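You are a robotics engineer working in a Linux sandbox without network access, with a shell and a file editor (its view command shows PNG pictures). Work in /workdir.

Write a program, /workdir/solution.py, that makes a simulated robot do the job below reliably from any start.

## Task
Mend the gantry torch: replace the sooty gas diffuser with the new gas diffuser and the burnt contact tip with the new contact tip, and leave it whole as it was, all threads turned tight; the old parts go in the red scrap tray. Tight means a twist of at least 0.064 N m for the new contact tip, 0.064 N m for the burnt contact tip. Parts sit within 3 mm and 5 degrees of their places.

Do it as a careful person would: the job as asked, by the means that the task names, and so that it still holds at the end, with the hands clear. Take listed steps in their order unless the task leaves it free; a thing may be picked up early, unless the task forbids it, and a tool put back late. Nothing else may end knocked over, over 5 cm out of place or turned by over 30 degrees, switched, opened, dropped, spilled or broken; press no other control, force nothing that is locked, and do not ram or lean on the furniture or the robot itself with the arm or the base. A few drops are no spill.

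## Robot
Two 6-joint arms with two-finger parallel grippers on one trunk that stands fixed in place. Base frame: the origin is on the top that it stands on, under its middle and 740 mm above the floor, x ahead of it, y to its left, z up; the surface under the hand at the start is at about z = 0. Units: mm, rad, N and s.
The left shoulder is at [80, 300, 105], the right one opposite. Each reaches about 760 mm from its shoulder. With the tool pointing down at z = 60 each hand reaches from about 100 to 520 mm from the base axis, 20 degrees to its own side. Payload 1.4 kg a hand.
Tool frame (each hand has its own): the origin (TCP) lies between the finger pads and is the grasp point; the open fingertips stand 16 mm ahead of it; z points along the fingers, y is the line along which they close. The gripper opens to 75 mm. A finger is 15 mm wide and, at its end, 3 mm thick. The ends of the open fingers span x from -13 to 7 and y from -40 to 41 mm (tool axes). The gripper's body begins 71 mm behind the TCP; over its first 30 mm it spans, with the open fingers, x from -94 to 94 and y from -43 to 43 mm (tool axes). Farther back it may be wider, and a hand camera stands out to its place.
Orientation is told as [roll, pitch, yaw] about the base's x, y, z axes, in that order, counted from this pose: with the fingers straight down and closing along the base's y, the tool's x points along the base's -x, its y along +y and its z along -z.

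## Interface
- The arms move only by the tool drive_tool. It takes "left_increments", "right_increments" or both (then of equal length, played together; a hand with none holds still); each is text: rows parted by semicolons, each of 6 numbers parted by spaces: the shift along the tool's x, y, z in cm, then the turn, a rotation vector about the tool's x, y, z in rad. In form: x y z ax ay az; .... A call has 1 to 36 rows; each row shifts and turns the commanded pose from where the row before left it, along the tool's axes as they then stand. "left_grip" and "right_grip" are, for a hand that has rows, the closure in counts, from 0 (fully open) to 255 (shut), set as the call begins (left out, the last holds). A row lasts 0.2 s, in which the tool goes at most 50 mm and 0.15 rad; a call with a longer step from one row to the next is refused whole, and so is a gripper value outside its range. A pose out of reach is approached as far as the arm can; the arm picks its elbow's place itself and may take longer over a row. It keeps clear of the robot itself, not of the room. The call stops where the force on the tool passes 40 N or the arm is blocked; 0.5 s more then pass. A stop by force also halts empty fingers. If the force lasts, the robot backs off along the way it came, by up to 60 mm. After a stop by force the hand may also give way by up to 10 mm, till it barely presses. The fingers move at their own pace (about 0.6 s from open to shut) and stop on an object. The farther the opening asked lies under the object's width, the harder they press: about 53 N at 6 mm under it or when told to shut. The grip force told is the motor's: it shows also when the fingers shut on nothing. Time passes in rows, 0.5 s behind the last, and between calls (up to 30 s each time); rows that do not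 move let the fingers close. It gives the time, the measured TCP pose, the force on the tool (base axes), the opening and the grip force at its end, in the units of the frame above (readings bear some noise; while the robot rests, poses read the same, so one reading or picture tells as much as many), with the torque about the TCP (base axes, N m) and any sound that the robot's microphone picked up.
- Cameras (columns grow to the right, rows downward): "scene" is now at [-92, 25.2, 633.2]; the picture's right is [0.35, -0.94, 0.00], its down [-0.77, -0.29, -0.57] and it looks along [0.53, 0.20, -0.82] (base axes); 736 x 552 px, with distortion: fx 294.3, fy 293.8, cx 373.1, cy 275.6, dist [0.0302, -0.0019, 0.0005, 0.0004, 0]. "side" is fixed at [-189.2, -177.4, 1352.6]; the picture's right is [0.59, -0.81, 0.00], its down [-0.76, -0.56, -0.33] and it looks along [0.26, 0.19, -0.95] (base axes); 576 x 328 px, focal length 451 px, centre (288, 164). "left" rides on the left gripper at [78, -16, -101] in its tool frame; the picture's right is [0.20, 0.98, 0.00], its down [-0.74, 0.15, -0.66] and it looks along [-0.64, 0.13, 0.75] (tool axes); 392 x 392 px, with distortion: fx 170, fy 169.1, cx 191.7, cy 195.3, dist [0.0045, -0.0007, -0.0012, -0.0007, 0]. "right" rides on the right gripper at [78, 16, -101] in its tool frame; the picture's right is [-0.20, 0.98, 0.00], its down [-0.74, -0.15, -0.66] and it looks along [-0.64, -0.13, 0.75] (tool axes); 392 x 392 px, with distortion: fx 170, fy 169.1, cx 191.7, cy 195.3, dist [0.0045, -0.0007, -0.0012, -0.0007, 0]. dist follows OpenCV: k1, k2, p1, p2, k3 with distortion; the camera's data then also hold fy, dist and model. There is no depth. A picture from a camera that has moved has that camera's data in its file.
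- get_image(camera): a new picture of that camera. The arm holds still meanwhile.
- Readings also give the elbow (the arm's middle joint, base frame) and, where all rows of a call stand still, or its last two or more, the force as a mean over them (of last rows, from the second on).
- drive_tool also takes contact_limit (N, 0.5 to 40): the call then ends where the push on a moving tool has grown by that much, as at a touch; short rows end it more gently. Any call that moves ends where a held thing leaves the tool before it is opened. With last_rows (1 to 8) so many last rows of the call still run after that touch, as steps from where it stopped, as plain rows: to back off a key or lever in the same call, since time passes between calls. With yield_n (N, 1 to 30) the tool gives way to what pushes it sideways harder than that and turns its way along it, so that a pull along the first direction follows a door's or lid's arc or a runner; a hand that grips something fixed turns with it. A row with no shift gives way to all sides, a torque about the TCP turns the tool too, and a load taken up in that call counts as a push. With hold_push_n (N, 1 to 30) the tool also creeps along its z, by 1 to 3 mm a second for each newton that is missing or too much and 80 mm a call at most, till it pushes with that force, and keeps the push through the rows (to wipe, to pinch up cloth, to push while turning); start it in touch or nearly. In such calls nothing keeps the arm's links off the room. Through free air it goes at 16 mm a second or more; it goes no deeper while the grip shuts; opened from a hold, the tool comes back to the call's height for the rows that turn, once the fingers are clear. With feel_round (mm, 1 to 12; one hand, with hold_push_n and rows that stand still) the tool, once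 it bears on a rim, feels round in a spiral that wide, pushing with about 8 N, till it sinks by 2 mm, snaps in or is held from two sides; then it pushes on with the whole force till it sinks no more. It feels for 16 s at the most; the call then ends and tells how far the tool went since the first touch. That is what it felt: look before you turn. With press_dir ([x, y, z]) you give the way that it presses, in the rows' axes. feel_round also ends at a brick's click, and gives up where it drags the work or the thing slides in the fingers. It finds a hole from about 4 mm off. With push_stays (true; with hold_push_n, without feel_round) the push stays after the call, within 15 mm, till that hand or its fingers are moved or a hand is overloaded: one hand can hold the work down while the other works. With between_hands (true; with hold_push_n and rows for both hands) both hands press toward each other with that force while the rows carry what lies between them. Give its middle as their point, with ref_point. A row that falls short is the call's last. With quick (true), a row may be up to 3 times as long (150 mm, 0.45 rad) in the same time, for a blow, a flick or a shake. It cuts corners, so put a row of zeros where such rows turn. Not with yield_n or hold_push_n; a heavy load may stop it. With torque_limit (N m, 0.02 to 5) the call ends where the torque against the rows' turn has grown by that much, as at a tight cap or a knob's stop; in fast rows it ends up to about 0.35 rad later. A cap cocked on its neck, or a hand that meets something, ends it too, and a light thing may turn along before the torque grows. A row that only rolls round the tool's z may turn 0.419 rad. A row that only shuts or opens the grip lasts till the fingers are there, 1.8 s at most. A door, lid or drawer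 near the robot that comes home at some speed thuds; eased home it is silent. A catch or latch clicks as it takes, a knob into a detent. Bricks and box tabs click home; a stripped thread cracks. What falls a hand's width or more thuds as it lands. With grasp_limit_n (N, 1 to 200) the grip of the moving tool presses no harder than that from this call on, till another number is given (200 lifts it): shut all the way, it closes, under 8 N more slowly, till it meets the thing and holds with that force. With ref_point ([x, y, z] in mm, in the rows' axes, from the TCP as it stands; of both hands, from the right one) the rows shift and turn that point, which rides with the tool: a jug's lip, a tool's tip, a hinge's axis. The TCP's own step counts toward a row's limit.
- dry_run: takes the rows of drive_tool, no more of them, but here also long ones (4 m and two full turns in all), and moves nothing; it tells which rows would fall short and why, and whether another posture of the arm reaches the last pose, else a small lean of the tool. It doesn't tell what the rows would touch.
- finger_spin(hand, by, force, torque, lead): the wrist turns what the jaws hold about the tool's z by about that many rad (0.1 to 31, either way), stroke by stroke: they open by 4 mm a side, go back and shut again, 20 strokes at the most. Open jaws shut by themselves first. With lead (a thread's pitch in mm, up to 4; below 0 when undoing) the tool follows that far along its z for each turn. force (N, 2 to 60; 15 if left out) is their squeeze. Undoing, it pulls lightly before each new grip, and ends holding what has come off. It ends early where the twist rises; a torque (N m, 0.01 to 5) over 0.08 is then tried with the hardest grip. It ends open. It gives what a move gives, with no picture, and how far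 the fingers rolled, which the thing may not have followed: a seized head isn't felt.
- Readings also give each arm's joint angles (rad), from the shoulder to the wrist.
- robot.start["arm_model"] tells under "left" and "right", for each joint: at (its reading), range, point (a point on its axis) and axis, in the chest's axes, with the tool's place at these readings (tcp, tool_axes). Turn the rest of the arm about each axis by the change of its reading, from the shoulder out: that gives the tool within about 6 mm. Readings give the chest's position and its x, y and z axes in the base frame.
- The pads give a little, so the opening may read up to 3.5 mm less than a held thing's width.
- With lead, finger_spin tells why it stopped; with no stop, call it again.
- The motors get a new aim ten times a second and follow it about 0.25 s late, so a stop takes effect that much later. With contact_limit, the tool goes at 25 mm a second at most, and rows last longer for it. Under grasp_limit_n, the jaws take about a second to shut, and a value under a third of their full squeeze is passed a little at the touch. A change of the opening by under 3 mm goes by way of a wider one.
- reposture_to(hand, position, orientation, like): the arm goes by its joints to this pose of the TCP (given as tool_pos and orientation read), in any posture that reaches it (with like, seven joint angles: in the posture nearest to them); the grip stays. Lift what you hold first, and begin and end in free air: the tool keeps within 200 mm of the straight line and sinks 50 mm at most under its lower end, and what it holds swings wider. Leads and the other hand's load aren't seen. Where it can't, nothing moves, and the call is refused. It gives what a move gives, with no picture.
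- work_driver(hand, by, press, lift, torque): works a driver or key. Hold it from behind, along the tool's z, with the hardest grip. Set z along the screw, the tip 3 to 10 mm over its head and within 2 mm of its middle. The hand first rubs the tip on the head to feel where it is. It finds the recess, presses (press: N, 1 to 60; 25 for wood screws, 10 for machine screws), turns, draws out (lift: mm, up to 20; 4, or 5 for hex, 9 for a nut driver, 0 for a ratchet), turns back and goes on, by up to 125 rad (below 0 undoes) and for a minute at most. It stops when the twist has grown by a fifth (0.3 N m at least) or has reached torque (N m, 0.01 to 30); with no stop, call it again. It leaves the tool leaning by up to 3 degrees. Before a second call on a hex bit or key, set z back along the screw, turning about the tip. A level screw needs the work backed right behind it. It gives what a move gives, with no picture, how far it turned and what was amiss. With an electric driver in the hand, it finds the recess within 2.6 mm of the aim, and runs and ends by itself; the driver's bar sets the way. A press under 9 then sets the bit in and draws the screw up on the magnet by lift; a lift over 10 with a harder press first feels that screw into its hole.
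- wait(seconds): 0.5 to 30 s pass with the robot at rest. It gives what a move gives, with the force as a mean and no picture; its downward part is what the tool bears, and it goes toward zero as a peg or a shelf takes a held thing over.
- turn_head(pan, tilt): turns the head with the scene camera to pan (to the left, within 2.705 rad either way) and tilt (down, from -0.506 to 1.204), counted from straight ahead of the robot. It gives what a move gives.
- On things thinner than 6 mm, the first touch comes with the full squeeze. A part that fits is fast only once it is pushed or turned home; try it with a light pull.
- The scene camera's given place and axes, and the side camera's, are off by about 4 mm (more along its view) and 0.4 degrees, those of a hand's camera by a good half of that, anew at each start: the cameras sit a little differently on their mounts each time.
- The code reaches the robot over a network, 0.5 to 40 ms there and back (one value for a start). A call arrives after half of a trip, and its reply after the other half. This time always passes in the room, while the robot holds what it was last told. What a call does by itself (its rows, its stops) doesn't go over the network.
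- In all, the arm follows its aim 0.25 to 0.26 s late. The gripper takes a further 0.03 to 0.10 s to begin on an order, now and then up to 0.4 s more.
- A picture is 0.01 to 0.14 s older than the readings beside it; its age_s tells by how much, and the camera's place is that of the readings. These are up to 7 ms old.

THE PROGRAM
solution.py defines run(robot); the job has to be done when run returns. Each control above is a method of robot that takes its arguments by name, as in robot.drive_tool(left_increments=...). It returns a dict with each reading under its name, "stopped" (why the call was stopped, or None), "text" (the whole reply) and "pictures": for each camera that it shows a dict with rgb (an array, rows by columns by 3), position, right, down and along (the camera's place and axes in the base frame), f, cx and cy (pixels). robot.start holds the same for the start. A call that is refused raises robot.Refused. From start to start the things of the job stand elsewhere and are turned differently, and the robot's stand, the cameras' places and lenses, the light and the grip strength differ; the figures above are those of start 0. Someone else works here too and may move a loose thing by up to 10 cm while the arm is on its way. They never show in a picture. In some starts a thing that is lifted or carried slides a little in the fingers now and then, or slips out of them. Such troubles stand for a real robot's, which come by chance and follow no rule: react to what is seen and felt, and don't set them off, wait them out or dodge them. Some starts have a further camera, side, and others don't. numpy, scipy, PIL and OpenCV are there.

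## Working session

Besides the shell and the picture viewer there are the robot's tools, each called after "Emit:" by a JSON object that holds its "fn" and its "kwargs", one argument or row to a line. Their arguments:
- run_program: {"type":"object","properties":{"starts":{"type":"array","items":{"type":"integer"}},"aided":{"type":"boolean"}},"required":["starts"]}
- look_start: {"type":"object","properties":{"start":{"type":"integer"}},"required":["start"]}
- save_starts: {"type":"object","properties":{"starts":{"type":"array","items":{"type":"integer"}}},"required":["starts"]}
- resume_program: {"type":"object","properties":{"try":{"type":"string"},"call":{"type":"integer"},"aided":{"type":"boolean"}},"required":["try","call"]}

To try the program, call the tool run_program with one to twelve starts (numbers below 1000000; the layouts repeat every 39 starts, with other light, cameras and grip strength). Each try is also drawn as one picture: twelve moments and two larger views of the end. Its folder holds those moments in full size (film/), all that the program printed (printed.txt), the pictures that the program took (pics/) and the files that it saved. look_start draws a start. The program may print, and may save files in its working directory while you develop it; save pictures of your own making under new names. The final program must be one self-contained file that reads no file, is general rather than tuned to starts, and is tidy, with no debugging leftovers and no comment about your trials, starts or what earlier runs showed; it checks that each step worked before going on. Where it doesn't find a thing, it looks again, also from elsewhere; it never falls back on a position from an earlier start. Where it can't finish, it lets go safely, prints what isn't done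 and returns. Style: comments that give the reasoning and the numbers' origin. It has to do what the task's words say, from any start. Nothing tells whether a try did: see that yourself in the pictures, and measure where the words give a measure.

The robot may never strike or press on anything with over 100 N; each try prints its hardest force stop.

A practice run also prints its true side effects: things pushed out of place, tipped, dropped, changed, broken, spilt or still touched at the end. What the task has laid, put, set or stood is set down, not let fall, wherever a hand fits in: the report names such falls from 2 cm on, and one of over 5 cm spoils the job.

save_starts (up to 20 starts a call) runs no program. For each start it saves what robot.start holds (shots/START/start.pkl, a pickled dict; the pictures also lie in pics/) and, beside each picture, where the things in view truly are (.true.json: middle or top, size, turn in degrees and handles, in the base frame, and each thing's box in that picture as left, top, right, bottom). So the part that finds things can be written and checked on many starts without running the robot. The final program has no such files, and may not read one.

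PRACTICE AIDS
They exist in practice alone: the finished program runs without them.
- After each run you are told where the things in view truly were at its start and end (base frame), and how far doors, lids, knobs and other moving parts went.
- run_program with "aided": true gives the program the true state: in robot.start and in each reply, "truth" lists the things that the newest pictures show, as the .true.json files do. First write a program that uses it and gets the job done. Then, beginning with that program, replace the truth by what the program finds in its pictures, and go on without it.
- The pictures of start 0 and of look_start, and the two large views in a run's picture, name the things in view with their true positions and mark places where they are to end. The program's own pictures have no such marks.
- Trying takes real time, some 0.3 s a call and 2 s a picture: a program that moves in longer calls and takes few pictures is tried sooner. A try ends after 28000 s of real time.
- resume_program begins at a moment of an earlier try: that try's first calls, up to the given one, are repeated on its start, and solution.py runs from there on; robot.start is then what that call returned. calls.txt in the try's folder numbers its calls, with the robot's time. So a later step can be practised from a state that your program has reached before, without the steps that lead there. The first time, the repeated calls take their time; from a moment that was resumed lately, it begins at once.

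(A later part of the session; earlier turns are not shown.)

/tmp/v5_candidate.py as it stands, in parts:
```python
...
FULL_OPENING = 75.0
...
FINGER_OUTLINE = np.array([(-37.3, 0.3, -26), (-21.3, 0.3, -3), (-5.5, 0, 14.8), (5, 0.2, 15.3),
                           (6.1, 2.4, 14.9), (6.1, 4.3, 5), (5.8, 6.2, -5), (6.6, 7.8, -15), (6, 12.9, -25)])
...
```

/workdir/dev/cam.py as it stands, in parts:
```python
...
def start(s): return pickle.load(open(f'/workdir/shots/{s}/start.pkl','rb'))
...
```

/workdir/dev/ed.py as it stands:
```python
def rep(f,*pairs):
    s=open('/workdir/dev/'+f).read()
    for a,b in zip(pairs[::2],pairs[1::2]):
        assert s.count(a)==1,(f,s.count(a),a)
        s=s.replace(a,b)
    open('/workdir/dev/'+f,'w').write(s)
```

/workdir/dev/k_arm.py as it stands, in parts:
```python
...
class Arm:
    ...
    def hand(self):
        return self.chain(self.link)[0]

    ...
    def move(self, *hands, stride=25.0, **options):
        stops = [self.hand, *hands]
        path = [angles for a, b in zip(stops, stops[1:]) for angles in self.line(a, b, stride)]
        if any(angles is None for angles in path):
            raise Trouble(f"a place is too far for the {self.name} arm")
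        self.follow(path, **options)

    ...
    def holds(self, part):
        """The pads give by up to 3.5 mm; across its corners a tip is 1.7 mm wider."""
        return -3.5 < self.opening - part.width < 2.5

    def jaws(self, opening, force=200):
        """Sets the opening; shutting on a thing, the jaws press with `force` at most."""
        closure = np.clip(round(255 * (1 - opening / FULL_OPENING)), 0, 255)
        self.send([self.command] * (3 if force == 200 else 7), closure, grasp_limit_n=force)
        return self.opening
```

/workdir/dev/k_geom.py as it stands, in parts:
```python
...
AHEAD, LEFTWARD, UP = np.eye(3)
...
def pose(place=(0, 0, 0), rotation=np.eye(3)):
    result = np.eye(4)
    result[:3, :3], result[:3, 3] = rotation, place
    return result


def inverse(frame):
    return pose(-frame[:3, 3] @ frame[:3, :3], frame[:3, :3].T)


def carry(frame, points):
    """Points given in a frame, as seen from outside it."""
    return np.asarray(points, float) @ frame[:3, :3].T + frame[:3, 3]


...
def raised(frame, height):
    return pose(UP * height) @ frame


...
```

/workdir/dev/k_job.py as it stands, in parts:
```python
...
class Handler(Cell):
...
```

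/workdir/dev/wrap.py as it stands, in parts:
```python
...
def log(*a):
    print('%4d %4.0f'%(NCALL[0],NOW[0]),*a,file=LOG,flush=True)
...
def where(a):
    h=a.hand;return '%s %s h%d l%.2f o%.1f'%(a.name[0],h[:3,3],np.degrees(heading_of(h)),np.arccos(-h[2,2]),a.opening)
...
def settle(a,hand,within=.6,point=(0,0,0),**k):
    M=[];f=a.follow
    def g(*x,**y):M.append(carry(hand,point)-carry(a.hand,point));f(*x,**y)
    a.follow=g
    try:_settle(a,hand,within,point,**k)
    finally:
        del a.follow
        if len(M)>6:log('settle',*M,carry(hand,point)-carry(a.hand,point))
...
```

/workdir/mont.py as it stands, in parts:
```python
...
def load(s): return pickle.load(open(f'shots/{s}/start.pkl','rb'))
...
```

View /workdir/pics/c886.png

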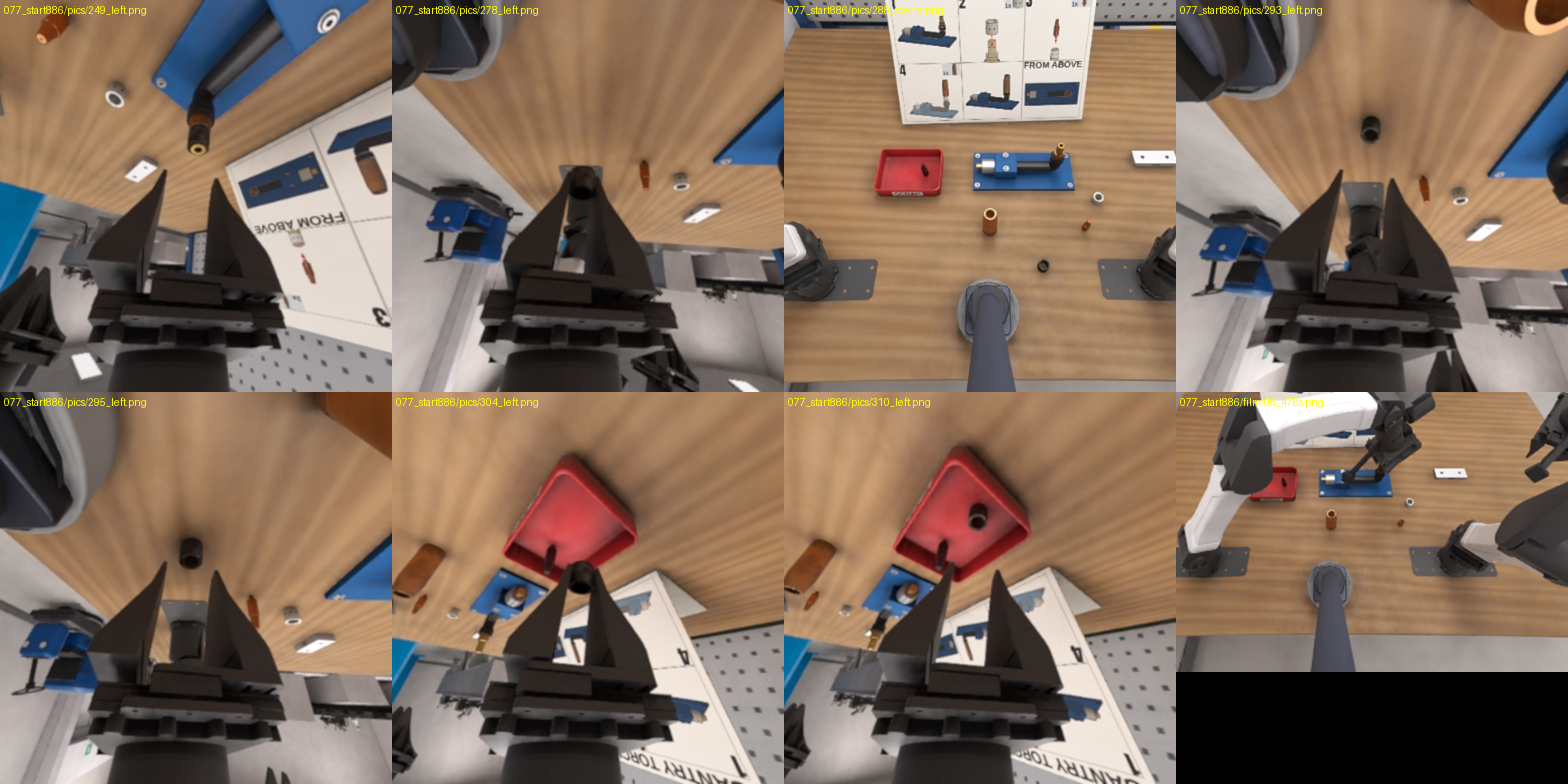

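View /workdir/pics/c880.png

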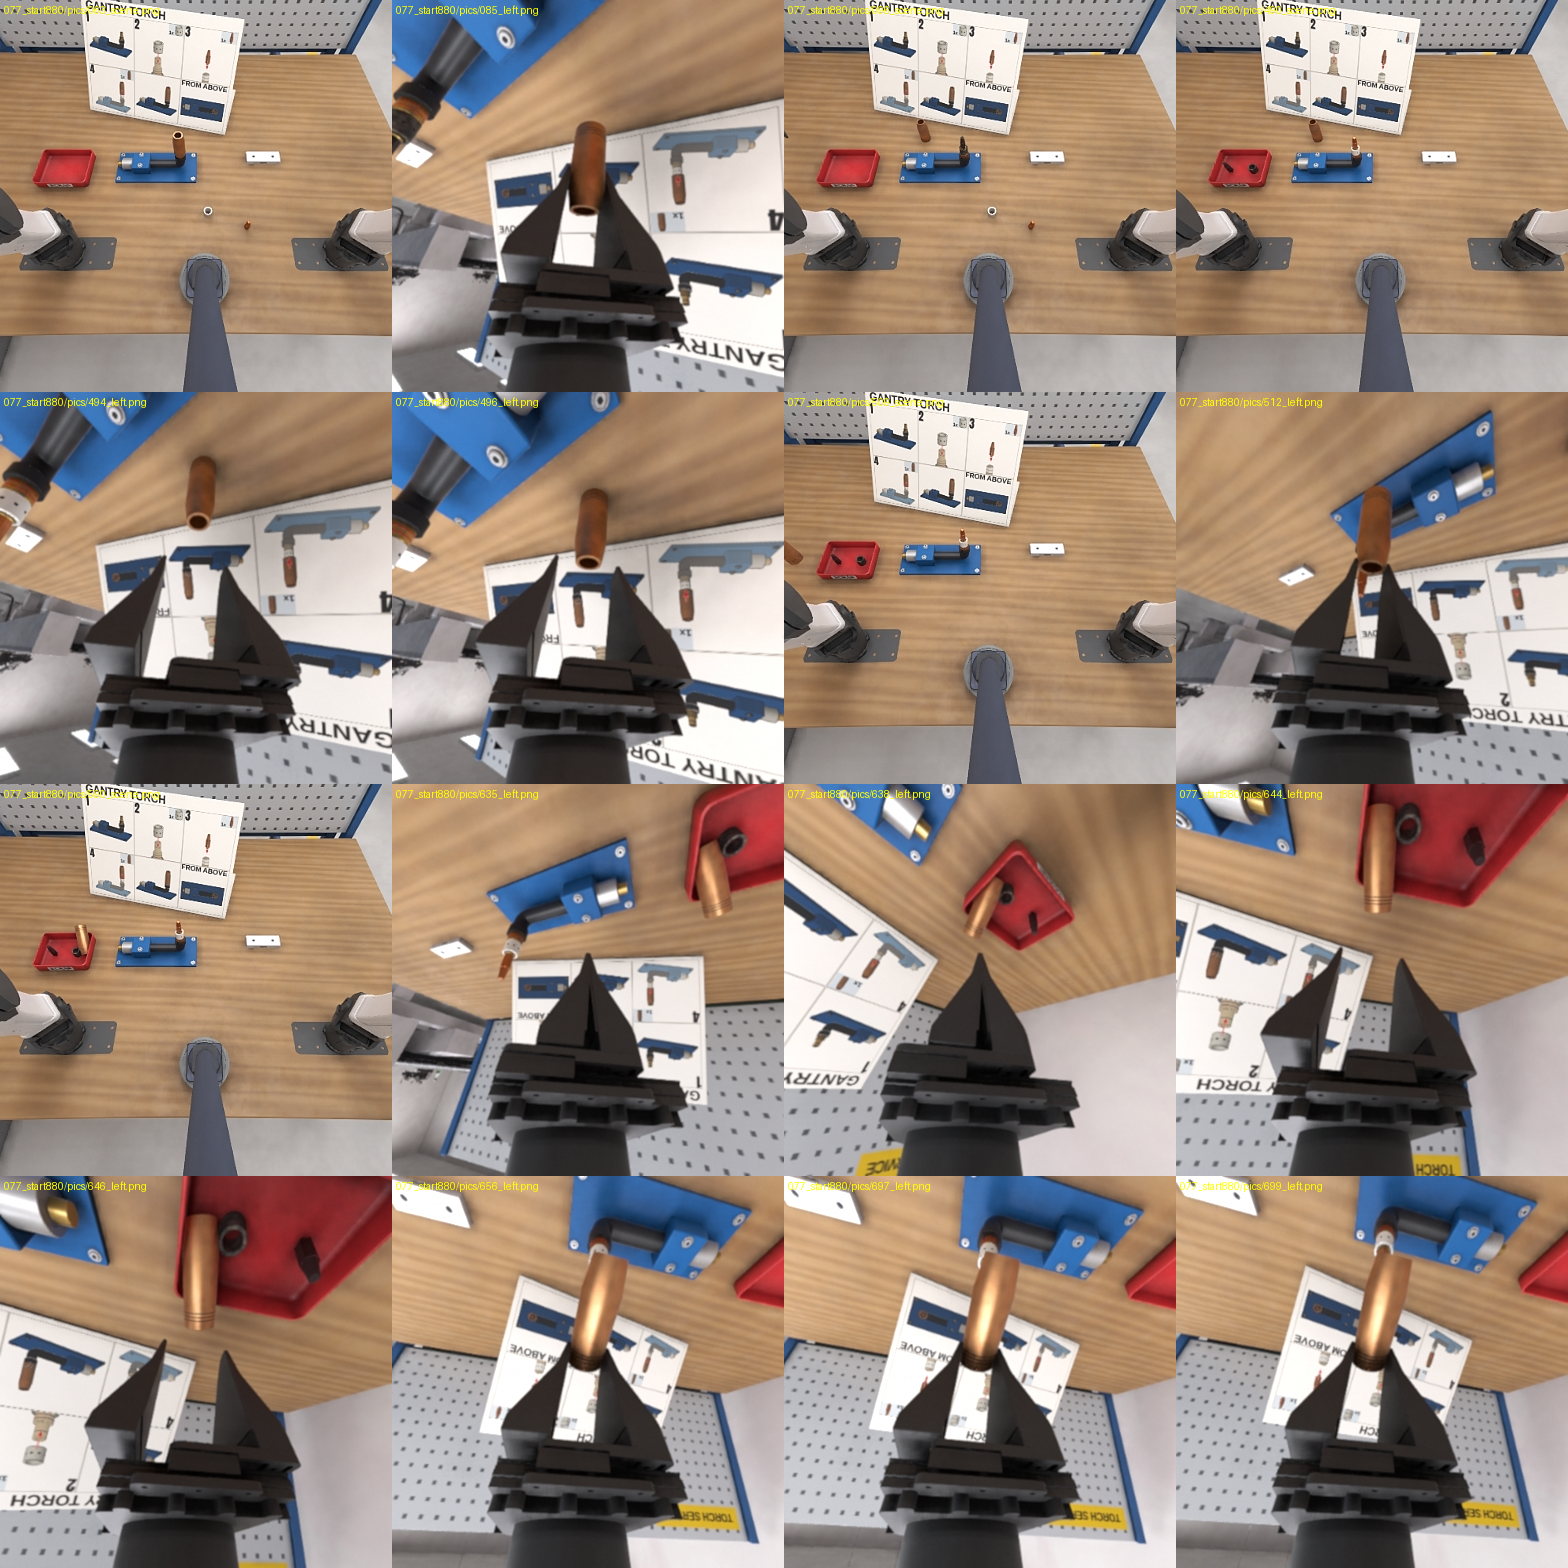

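```bash
cd /workdir; mkdir -p dev/bak_v6; cp dev/k_*.py dev/head.txt dev/bak_v6/; cat > solution.py <<'E'
def run(robot):
    print(robot.start["text"])
    for c in ("scene", "left", "right"):
        robot.get_image(camera=c)
    try:
        robot.get_image(camera="side")
    except Exception as e:
        print(e)
E
cat dev/sol_wrap.py; cat dev/wrap.py; cat dev/e.py
```

```text
import sys
sys.path.insert(0,'/workdir/dev')
from wrap import run
# development only: logs what the job does, records the hand pictures with believed poses
import os
os.environ['OMP_NUM_THREADS']='1'
from k_steps import *
import k_arm,k_cell,k_job,k_steps,pickle,time,traceback
np.set_printoptions(precision=1,suppress=True,linewidth=200)
cv2.setNumThreads(1)
LOG=None;REC=[];J=[None];TRUTH={};NCALL=[0];NOW=[0.]
NAMES={'nozzle':'long copper nozzle','scrap tray':'red scrap tray'}
def log(*a):
    print('%4d %4.0f'%(NCALL[0],NOW[0]),*a,file=LOG,flush=True)
class Spy:
    def __init__(s,r):s._r=r;s.start=r.start;s.Refused=r.Refused
    def __getattr__(s,n):
        f=getattr(s._r,n)
        def g(**k):
            try:r=f(**k)
            except s.Refused as e:log('REFUSED',n,e);raise
            finally:NCALL[0]+=1
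            if 'time' in r:NOW[0]=r['time']
            if n=='get_image' and r.get('truth'):
                TRUTH.clear();TRUTH.update({t['name']:t for t in r['truth'] if 'centre' in t})
            h=[l for l in r.get('text','').split('\n') if 'heard' in l or 'leant' in l]
            if h or r.get('stopped'):log('   !!',n,h,r.get('stopped'))
            if n=='drive_tool' and 'out of reach' in r['text']:log('   oor:',r['text'][r['text'].index('out of reach'):][40:170].replace('\n',' '))
            if n=='dry_run' and 'fall short' in r['text']:log('   dry:',r['text'][:150].replace('\n',' '))
            return r
        return g
def where(a):
    h=a.hand;return '%s %s h%d l%.2f o%.1f'%(a.name[0],h[:3,3],np.degrees(heading_of(h)),np.arccos(-h[2,2]),a.opening)
def tw(name):
    t=TRUTH.get(NAMES.get(name,name));j=J[0]
    if not t or j.base is None:return None
    N=getattr(j,'N',None)
    return np.array(t['centre'])-N if N is not None else carry(j.base,t['centre'])
def hook(cls,name,after=None,before=None):
    f=getattr(cls,name)
    def g(self,*a,**k):
        if before:log(name,before(self,*a,**k))
        r=f(self,*a,**k)
        if after:
            m=after(self,r,*a,**k)
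            if m is not None:log(name,m)
        return r
    setattr(cls,name,g)
def rec(j,arm,view,tag):
    REC.append(dict(tag=tag,n=NCALL[0],h=arm and arm.name,rgb=view.rgb.astype(np.uint8),focal=view.focal,centre=view.centre,dist=view.dist,frame=view.frame.copy(),
      hand=arm and arm.hand,opening=arm and arm.opening,link=arm and arm.link.copy(),load=arm and arm.load and arm.load.name,held=arm and arm.held,
      things={t.name:t.frame for t in j.things},truth={k:(tw(k),v['yaw'],v['tilt']) for k,v in TRUTH.items()}))
def st(j,r,arm,view):
    rec(j,arm,view,'look');S=arm.camera_slopes();d=np.sqrt(np.trace((S@arm.doubt@S.T)[:3,:3]))
    m='#%d %s %s sd%.1f'%(len(REC)-1,r,where(arm),d)
    if arm.load and tw(arm.load.name) is not None:m+=' load err %s'%(carry(arm.hand@arm.held,arm.load.middle)-tw(arm.load.name))
    return m
hook(Cell,'sight_torch',st)
def se(j,r,view,thing,arm=None):
    t=tw(thing.name)
    if not r:return '%s NO (true %s)'%(thing.name,t)
    return '%s %s %s fit%.2f err %s'%(thing.name,thing.centre,'up' if thing.frame[2,2]>.7 else 'lying%d'%np.degrees(np.arctan2(thing.frame[1,2],thing.frame[0,2])),thing.fit,t is not None and thing.centre-t)
hook(Cell,'sees',se)
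hook(Cell,'survey',lambda j,r,*a:rec(j,None,j.overview,'survey') or '#%d'%(len(REC)-1))
hook(Cell,'search',before=lambda j,t,*a:t.name)
hook(Handler,'approach',lambda j,r,p,pl:'%s cost%d op%d arc%d %s'%(p.name,r.cost,r.opening,len(r.arc),where(r.arm)))
hook(Handler,'shut_on',lambda j,r,a,p,*k:where(a)+' F%s'%np.array(a.reply[a.name+'_ft_force']))
hook(Handler,'lift',lambda j,r,a,p,*k,**kw:where(a))
def ml(j,r,a,v):
    t=tw(a.load.name);return '%s %d -> err %s'%(j.fitted[0]*[1,1,1,57,57,57],j.fitted[1],t is not None and carry(a.hand@a.held,a.load.middle)-t)
hook(Handler,'measure_load',ml)
hook(Handler,'bring',lambda j,r,a,*k,**kw:'%s goal %s'%(where(a),r[0][:3,3]))
hook(Handler,'let_go',before=lambda j,a,p,away:where(a)+' foot %s F%s'%((a.hand@a.held)[:3,3] if a.load else '',np.array(a.reply[a.name+'_ft_force'])))
hook(Job,'holds_fast',lambda j,r,a:'%s rose %.1f %s'%(r,j.rose,where(a)))
hook(Job,'swing_back',before=lambda j,p,arc:where(p.arm)+' tw %s'%getattr(j,'twists',''))
hook(Job,'foot_height',lambda j,r,a:'%s F%s'%((a.hand@a.held)[:3,3],np.array(a.reply[a.name+'_ft_force'])))
hook(Job,'holder_bare',lambda j,r,*a:'%s %.2f'%(r,j.cool))
hook(Job,'check_on_torch',lambda j,r,*a:'%.2f'%j.share)
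hook(Job,'check_scrapped',lambda j,r,*a:'%.2f'%j.share)
hook(Job,'tighten',lambda j,r,*a:'%s friction %.2f'%(j.twists,j.friction))
hook(Job,'fit_nozzle',lambda j,r,*a:'%s %d'%(j.fitted[0]*[1,1,1,57,57,57],j.fitted[1]))
_settle=Arm.settle
def settle(a,hand,within=.6,point=(0,0,0),**k):
    M=[];f=a.follow
    def g(*x,**y):M.append(carry(hand,point)-carry(a.hand,point));f(*x,**y)
    a.follow=g
    try:_settle(a,hand,within,point,**k)
    finally:
        del a.follow
        if len(M)>6:log('settle',*M,carry(hand,point)-carry(a.hand,point))
Arm.settle=settle
_follow=Arm.follow;RL={};MISS=[]
def follow(a,*x,**k):
    l0=a.link.copy();_follow(a,*x,**k);RL.setdefault(a.name,[]).append(a.rest_lead.copy())
    MISS.append(dict(n=NCALL[0],arm=a.name,free=k.get('free',True),site='>'.join([s.name for s in traceback.extract_stack()[:-1] if 'k_' in s.filename][2:]),miss=(a.chain(x[0][-1])[0]-a.hand)[:3,3],short=x[0][-1]-a.link,rest=a.rest_lead.copy(),lead=a.lead.copy(),start=l0,link=a.link.copy(),command=a.command.copy(),text=a.reply['text']))
Arm.follow=follow
for n in 'prepare take_nozzle_off fit_diffuser fit_tip fit_nozzle recover'.split():hook(Job,n,before=lambda j:'========')
hook(Job,'scrap',before=lambda j,p:'======== '+p.name)
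_init=Trouble.__init__
def ti(s,*a):_init(s,*a);log('TROUBLE',*a)
Trouble.__init__=ti
def run(robot):
    global LOG
    LOG=open('log.txt','w');t0=time.process_time()
    j=J[0]=Job(Spy(robot))
    for t in robot.start.get('truth') or []:
        if t['name']=='long copper nozzle':j.N=np.array(t['centre'])*FLAT
    try:j.run()
    except Exception:traceback.print_exc(file=LOG);print('CRASH',traceback.format_exc()[-600:])
    finally:
        for n,r in RL.items():log('rest_lead',n,np.min(r,0)*1e3,np.max(r,0)*1e3)
        pickle.dump(MISS,open('miss.pkl','wb'));pickle.dump(REC,open('rec.pkl','wb'));print('calls',NCALL[0],'pics',len(REC),'time',NOW[0],'cpu %d'%(time.process_time()-t0))
import ed
ed.rep('k_job.py','''            else:  # straight up, or back along the fingers and up
''','''            elif hand[2, 0] > 0.55:  # leaning far the other way: flat out from under the upper arm
                exits = [(0.0, 80 * unit(UP - 1.5 * unit(hand[:3, 2] * FLAT)))]
            else:  # straight up, or back along the fingers and up
''')
```

Emit:
{"fn": "resume_program", "kwargs": {
  "try": "077_start886",
  "call": 226,
  "aided": true
}}

```text
start 886: the program ran to its end; ended at 490 s after 4 calls; force stops 0; side effects: tn diffuser old is still touched; picture: runs/078_start886/film.png
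truly, at the start (base frame, mm): new gas diffuser middle [212.0, -221.0, 10.0], turned 74.0 degrees; new contact tip middle [151.0, -186.0, 23.0], turned -91.0 degrees; long copper nozzle middle [280.0, -140.0, 103.0], turned -90.0 degrees; scrap top [270.0, 160.0, 4.0], turned -90.0 degrees; red scrap tray middle [270.0, 160.0, 16.0], turned -90.0 degrees; leaflet middle [509.0, -9.0, 133.0], turned -88.0 degrees
truly, at the end (base frame, mm): new gas diffuser middle [212.0, -221.0, 10.0], turned 74.0 degrees; new contact tip middle [151.0, -186.0, 23.0], turned -91.0 degrees; long copper nozzle middle [151.0, -4.0, 38.0], turned -93.0 degrees; sooty gas diffuser middle [280.0, -140.0, 90.0], turned -95.0 degrees; burnt contact tip middle [269.0, 129.0, 27.0], turned 0.0 degrees; scrap top [270.0, 160.0, 4.0], turned -90.0 degrees; leaflet middle [509.0, -9.0, 133.0], turned -88.0 degrees; red scrap tray middle [270.0, 160.0, 16.0], turned -90.0 degrees
time: 490.1
left_tool_pos: [274.4, -154.3, 101.8]
left_orientation: [-0.014, -0.455, -1.096]
left_ft_force: [-2.1, 9.0, -1.0]
left_ft_torque: [-0.27, 0.05, 0.05]
left_grip_width: 20.1
left_grip_force: 29.1
left_joint angles: [1.127, 0.675, 0.0, 1.035, 0.976, 1.569, 0.028]
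left_elbow: [140.2, 132.9, 309.8]
right_tool_pos: [221.1, -410.8, 218.1]
right_orientation: [-0.006, -0.305, -0.619]
right_ft_force: [0.0, -0.5, -0.4]
right_ft_torque: [-0.02, -0.04, -0.02]
right_grip_width: 23.7
right_grip_force: 0.1
right_joint angles: [-0.599, -0.323, 0.0, 1.703, 1.456, 1.583, 0.021]
right_elbow: [6.7, -262.0, 355.0]
left joints allow a turn about the tool's z of: [2.094, -2.094]
chest position: [-0.2, -0.1, 105.3]
chest axes: [[1.0, 0.0, 0.0], [0.0, 1.0, 0.0], [0.0, 0.0, 1.0]]
head pan, tilt: [0.0, 1.0]
stops so far: 1
stopped in row 9 (left hand): the arm was blocked (hand on something outside); the commanded pose is now the measured one
```

```bash
cd /workdir; cp dev/solution_v6.py solution.py; cd dev; grep -n "holds(\|\.load = \|\.load, " k_*.py; grep -n -A26 "def recover" k_steps.py; cat build.py; cat ed.py
```

```text
k_arm.py:41:        self.load = self.held = None  # the part in the fingers, and its pose in the tool frame
k_arm.py:256:    def holds(self, part):
k_job.py:125:        if not arm.holds(part):
k_job.py:135:        arm.load, part.frame, part.mounted = part, None, False
k_job.py:144:        part, before = arm.load, arm.hand @ arm.held
k_job.py:221:        part, room = arm.load, self.room(arm)
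k_job.py:238:        arm.load = None
k_steps.py:357:            if arm.load and not arm.holds(arm.load):
k_steps.py:358:                arm.load = None
346:    def recover(self):
347-        """After trouble: whatever is still held is set down, and the arms are parked."""
348-        if self.base is None:
349-            return
350-        reply = self.robot.wait(seconds=1.5)  # jaws that have lost their part are shut by then
351-        for arm in self.arms:
352-            arm.take(reply)
353-            near_torch = norm(arm.hand[:2, 3]) < 40
354-            if not is_parked(arm):
355-                self.lost_over_torch |= near_torch
356-                arm.troubled.append(arm.link)
357-            if arm.load and not arm.holds(arm.load):
358-                arm.load = None
359-            if arm.squeezes and not arm.load and (near_torch or arm.hand[2, 3] < self.nozzle.length):
360-                arm.jaws(arm.opening + 12)
361-        self.rise()
362-        self.park()
363-        for arm in self.arms:
364-            if arm.load:
365-                self.put_aside(arm)
366-        self.park()
367-
368-    def prepare(self):
369-        if self.base is None:
370-            self.set_up()
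371-        for arm in self.arms:
372-            if not arm.calibrated:
import re
parts=[]
for m in 'geom vis arm room find cell job steps'.split():
    s=open(f'/workdir/dev/k_{m}.py').read()
    s=''.join(l for l in s.splitlines(True) if not l.startswith('from k_') and not l.rstrip().endswith('# dev'))
    parts.append(s.strip('\n')+'\n')
s=open('/workdir/dev/head.txt').read()+'\n\n'.join(parts)+'\n\ndef run(robot):\n    Job(robot).run()\n'
compile(s,'s','exec');open('/workdir/solution.py','w').write(s);print(len(s.splitlines()),'lines; longest',max(map(len,s.splitlines())))
def rep(f,*pairs):
    s=open('/workdir/dev/'+f).read()
    for a,b in zip(pairs[::2],pairs[1::2]):
        assert s.count(a)==1,(f,s.count(a),a)
        s=s.replace(a,b)
    open('/workdir/dev/'+f,'w').write(s)
```

```bash
cd /workdir/dev; cat > e.py <<'E'
import ed
ed.rep('k_arm.py','''        self.load = self.held = None  # the part in the fingers, and its pose in the tool frame
''','''        self.load = self.held = None  # the part in the fingers, and its pose in the tool frame
        self.dangles = False  # whether that part has slid till it hangs by its narrow end
''','''        return -3.5 < self.opening - part.width < 2.5
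''','''        least = 2 * part.profile[-1][1] if self.dangles else part.width
        return least - 3.5 < self.opening < part.width + 2.5

    def note_slide(self):
        """The fingertips may have caught a sliding load by its cone; the opening tells where."""
        (low, wide), (high, narrow) = self.load.profile[-2:]
        caught_at = np.interp(self.opening / 2, [narrow, wide], [high, low])
        self.held = self.held @ pose((carry(inverse(self.held), FINGER_OUTLINE[3])[2] - caught_at) * UP)
        self.dangles = True
''','''        closure = np.clip(round(255 * (1 - opening / FULL_OPENING)), 0, 255)
''','''        closure, self.dangles = np.clip(round(255 * (1 - opening / FULL_OPENING)), 0, 255), False
''')
ed.rep('k_steps.py','''            if arm.load and not arm.holds(arm.load):
                arm.load = None
            if arm.squeezes and not arm.load and (near_torch or arm.hand[2, 3] < self.nozzle.length):
''','''            borne = near_torch or arm.hand[2, 3] < self.nozzle.length  # a part let go here does not fall far
            if arm.load and not arm.holds(arm.load):
                arm.note_slide()
                if borne or not arm.holds(arm.load):
                    arm.load = None
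            if arm.squeezes and not arm.load and borne:
''')
E
python3 e.py
cat > sol_cone.py <<'E'
import sys
sys.path.insert(0,'/workdir/dev')
import wrap
from wrap import *
_lift=Handler.lift;done=set()
def lift(j,arm,part,hover,**k):
    # test of the recovery: take the part by its cone, unknown to the program
    if part in (j.nozzle,j.new_tip) and not part.mounted and part.standing and part not in done:
        done.add(part)
        h0=arm.hand;arm.jaws(part.width+14);arm.move(raised(h0,25 if part is j.nozzle else 26),stride=8.);arm.settle(raised(h0,25 if part is j.nozzle else 26),1.0)
        arm.jaws(0,30);log('CONE',arm.opening)
        part.frame=arm.hand@inverse(h0)@part.frame
    return _lift(j,arm,part,hover,**k)
Handler.lift=lift
E
cp sol_cone.py ../solution.py
```

```text
(no output)
```

Emit:
{"fn": "run_program", "kwargs": {
  "starts": [880,886,824,803,846,858],
  "aided": true
}}

```text
start 880: the program ran to its end; ended at 1155 s after 556 calls; force stops 0; side effects: none; picture: runs/079_start880/film.png
truly, at the start (base frame, mm): new gas diffuser middle [152.0, -9.0, 10.0], turned 5.0 degrees; new contact tip middle [116.0, -100.0, 23.0], turned -72.0 degrees; long copper nozzle middle [280.0, 60.0, 103.0], turned -90.0 degrees; scrap top [270.0, 360.0, 4.0], turned -90.0 degrees; red scrap tray middle [270.0, 360.0, 16.0], turned -90.0 degrees; leaflet middle [530.0, 123.0, 133.0], turned -103.0 degrees
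truly, at the end (base frame, mm): new contact tip middle [280.0, 60.0, 117.0], turned -59.0 degrees; long copper nozzle middle [280.0, 60.0, 103.0], turned -92.0 degrees; sooty gas diffuser middle [268.0, 331.0, 14.0], turned -2.0 degrees; burnt contact tip middle [263.0, 391.0, 27.0], turned 29.0 degrees; scrap top [270.0, 360.0, 4.0], turned -90.0 degrees; red scrap tray middle [270.0, 360.0, 16.0], turned -90.0 degrees; leaflet middle [530.0, 123.0, 133.0], turned -103.0 degrees
Trouble in the step 'screw the new contact tip in tight': the right arm stopped: stopped in row 9 (right hand): the held thing left the tool; the commanded pose is now the measured one
The torch is mended.
calls 556 pics 53 time 1155.0 cpu 21

start 886: the program ran to its end; ended at 1065 s after 513 calls; force stops 0; side effects: none; picture: runs/079_start886/film.png
truly, at the start (base frame, mm): new gas diffuser middle [212.0, -221.0, 10.0], turned 74.0 degrees; new contact tip middle [151.0, -186.0, 23.0], turned -91.0 degrees; long copper nozzle middle [280.0, -140.0, 103.0], turned -90.0 degrees; scrap top [270.0, 160.0, 4.0], turned -90.0 degrees; red scrap tray middle [270.0, 160.0, 16.0], turned -90.0 degrees; leaflet middle [509.0, -9.0, 133.0], turned -88.0 degrees
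truly, at the end (base frame, mm): new gas diffuser middle [280.0, -140.0, 89.0], turned 119.0 degrees; new contact tip middle [280.0, -140.0, 117.0], turned -135.0 degrees; long copper nozzle middle [281.0, -140.0, 103.0], turned -92.0 degrees; sooty gas diffuser middle [276.0, 187.0, 14.0], turned -31.0 degrees; burnt contact tip middle [271.0, 129.0, 27.0], turned -1.0 degrees; scrap top [270.0, 160.0, 4.0], turned -90.0 degrees; red scrap tray middle [270.0, 160.0, 16.0], turned -90.0 degrees
Trouble in the step 'screw the new contact tip in tight': the new contact tip is not in the fingers
Trouble in the step 'put the nozzle back on': the nozzle is not in the fingers
The torch is mended.
calls 513 pics 56 time 1064.2 cpu 23

start 824: the program ran to its end; ended at 1279 s after 623 calls; force stops 0; side effects: none; picture: runs/079_start824/film.png
truly, at the start (base frame, mm): new gas diffuser middle [109.0, -81.0, 10.0], turned 78.0 degrees; new contact tip middle [139.0, -212.0, 23.0], turned 144.0 degrees; long copper nozzle middle [180.0, -140.0, 103.0], turned -90.0 degrees; burnt contact tip middle [180.0, -140.0, 117.0], turned -90.0 degrees; scrap top [170.0, 160.0, 4.0], turned -90.0 degrees; leaflet middle [417.0, -142.0, 133.0], turned -88.0 degrees; red scrap tray middle [170.0, 160.0, 16.0], turned -90.0 degrees
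truly, at the end (base frame, mm): new gas diffuser middle [180.0, -140.0, 89.0], turned 60.0 degrees; new contact tip middle [180.0, -140.0, 117.0], turned -156.0 degrees; long copper nozzle middle [180.0, -140.0, 103.0], turned -91.0 degrees; sooty gas diffuser middle [172.0, 190.0, 14.0], turned -18.0 degrees; burnt contact tip middle [172.0, 131.0, 27.0], turned -106.0 degrees; scrap top [170.0, 160.0, 4.0], turned -90.0 degrees; red scrap tray middle [170.0, 160.0, 16.0], turned -90.0 degrees; leaflet middle [417.0, -142.0, 133.0], turned -88.0 degrees
Trouble in the step 'screw the new contact tip in tight': the new contact tip is not in the fingers
Trouble in the step 'put the nozzle back on': the nozzle is not in the fingers
The torch is mended.
calls 623 pics 59 time 1278.7 cpu 26

start 803: the program ran to its end; ended at 1154 s after 531 calls; force stops 0; side effects: none; picture: runs/079_start803/film.png
truly, at the start (base frame, mm): new gas diffuser middle [120.0, 7.0, 10.0], turned 32.0 degrees; new contact tip middle [142.0, -194.0, 23.0], turned 112.0 degrees; long copper nozzle middle [230.0, 110.0, 103.0], turned -90.0 degrees; scrap top [220.0, 410.0, 4.0], turned -90.0 degrees; red scrap tray middle [220.0, 410.0, 16.0], turned -90.0 degrees; leaflet middle [433.0, 112.0, 133.0], turned -92.0 degrees
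truly, at the end (base frame, mm): new gas diffuser middle [230.0, 110.0, 89.0], turned 30.0 degrees; new contact tip middle [230.0, 110.0, 117.0], turned 165.0 degrees; long copper nozzle middle [230.0, 110.0, 103.0], turned -90.0 degrees; sooty gas diffuser middle [220.0, 380.0, 14.0], turned 19.0 degrees; burnt contact tip middle [217.0, 437.0, 27.0], turned 48.0 degrees; scrap top [220.0, 410.0, 4.0], turned -90.0 degrees; red scrap tray middle [220.0, 410.0, 16.0], turned -90.0 degrees; leaflet middle [433.0, 112.0, 133.0], turned -92.0 degrees
Trouble in the step 'screw the new contact tip in tight': the new contact tip is not in the fingers
Trouble in the step 'put the nozzle back on': the nozzle is not in the fingers
The torch is mended.
calls 531 pics 59 time 1153.2 cpu 30

start 846: the program ran to its end; ended at 1358 s after 613 calls; force stops 0; side effects: none; picture: runs/079_start846/film.png
truly, at the start (base frame, mm): new gas diffuser middle [357.0, -194.0, 10.0], turned 85.0 degrees; new contact tip middle [238.0, -217.0, 23.0], turned -18.0 degrees; long copper nozzle middle [280.0, -40.0, 103.0], turned -90.0 degrees; scrap top [270.0, 260.0, 4.0], turned -90.0 degrees; red scrap tray middle [270.0, 260.0, 16.0], turned -90.0 degrees; leaflet middle [507.0, 95.0, 133.0], turned -100.0 degrees
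truly, at the end (base frame, mm): new gas diffuser middle [280.0, -40.0, 89.0], turned 113.0 degrees; new contact tip middle [280.0, -40.0, 117.0], turned 44.0 degrees; long copper nozzle middle [280.0, -40.0, 103.0], turned 75.0 degrees; sooty gas diffuser middle [271.0, 292.0, 14.0], turned -91.0 degrees; burnt contact tip middle [271.0, 233.0, 27.0], turned 1.0 degrees; scrap top [271.0, 260.0, 4.0], turned -90.0 degrees; red scrap tray middle [271.0, 260.0, 16.0], turned -90.0 degrees; leaflet middle [507.0, 95.0, 133.0], turned -100.0 degrees
Trouble in the step 'put the nozzle back on': the nozzle is not in the fingers
Trouble in the step 'put the nozzle back on': no good grip on the nozzle is found
Trouble in the step 'put the nozzle back on': no good grip on the nozzle is found
The torch is mended.
calls 613 pics 72 time 1357.6 cpu 70

start 858: the program ran to its end; ended at 1482 s after 745 calls; force stops 0; side effects: none; picture: runs/079_start858/film.png
truly, at the start (base frame, mm): new gas diffuser middle [242.0, -202.0, 10.0], turned 155.0 degrees; new contact tip middle [310.0, -40.0, 23.0], turned -57.0 degrees; long copper nozzle middle [280.0, 60.0, 103.0], turned -90.0 degrees; scrap top [270.0, 360.0, 4.0], turned -90.0 degrees; red scrap tray middle [270.0, 360.0, 16.0], turned -90.0 degrees; leaflet middle [486.0, 87.0, 133.0], turned -86.0 degrees
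truly, at the end (base frame, mm): new gas diffuser middle [280.0, 60.0, 89.0], turned 155.0 degrees; new contact tip middle [280.0, 60.0, 117.0], turned -42.0 degrees; long copper nozzle middle [178.0, -33.0, 38.0], turned -164.0 degrees; sooty gas diffuser middle [273.0, 333.0, 14.0], turned 0.0 degrees; burnt contact tip middle [275.0, 392.0, 27.0], turned 30.0 degrees; scrap top [270.0, 360.0, 4.0], turned -90.0 degrees; red scrap tray middle [270.0, 360.0, 16.0], turned -90.0 degrees; leaflet middle [486.0, 87.0, 133.0], turned -86.0 degrees
Trouble in the step 'screw the new contact tip in tight': the right arm would meet the robot
Trouble in the step 'put the nozzle back on': the left hand does not get to its place
Trouble in the step 'put the nozzle back on': the left hand does not get to its place
Trouble in the step 'put the nozzle back on': the left hand does not get to its place
Trouble in the step 'put the nozzle back on': the left hand does not get to its place
Trouble in the step 'put the nozzle back on': the left hand does not get to its place
Trouble in the step 'put the nozzle back on': the left hand does not get to its place
Not done: put the nozzle back on; check the scrap and take the hands clear
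calls 745 pics 73 time 1481.9 cpu 30
```

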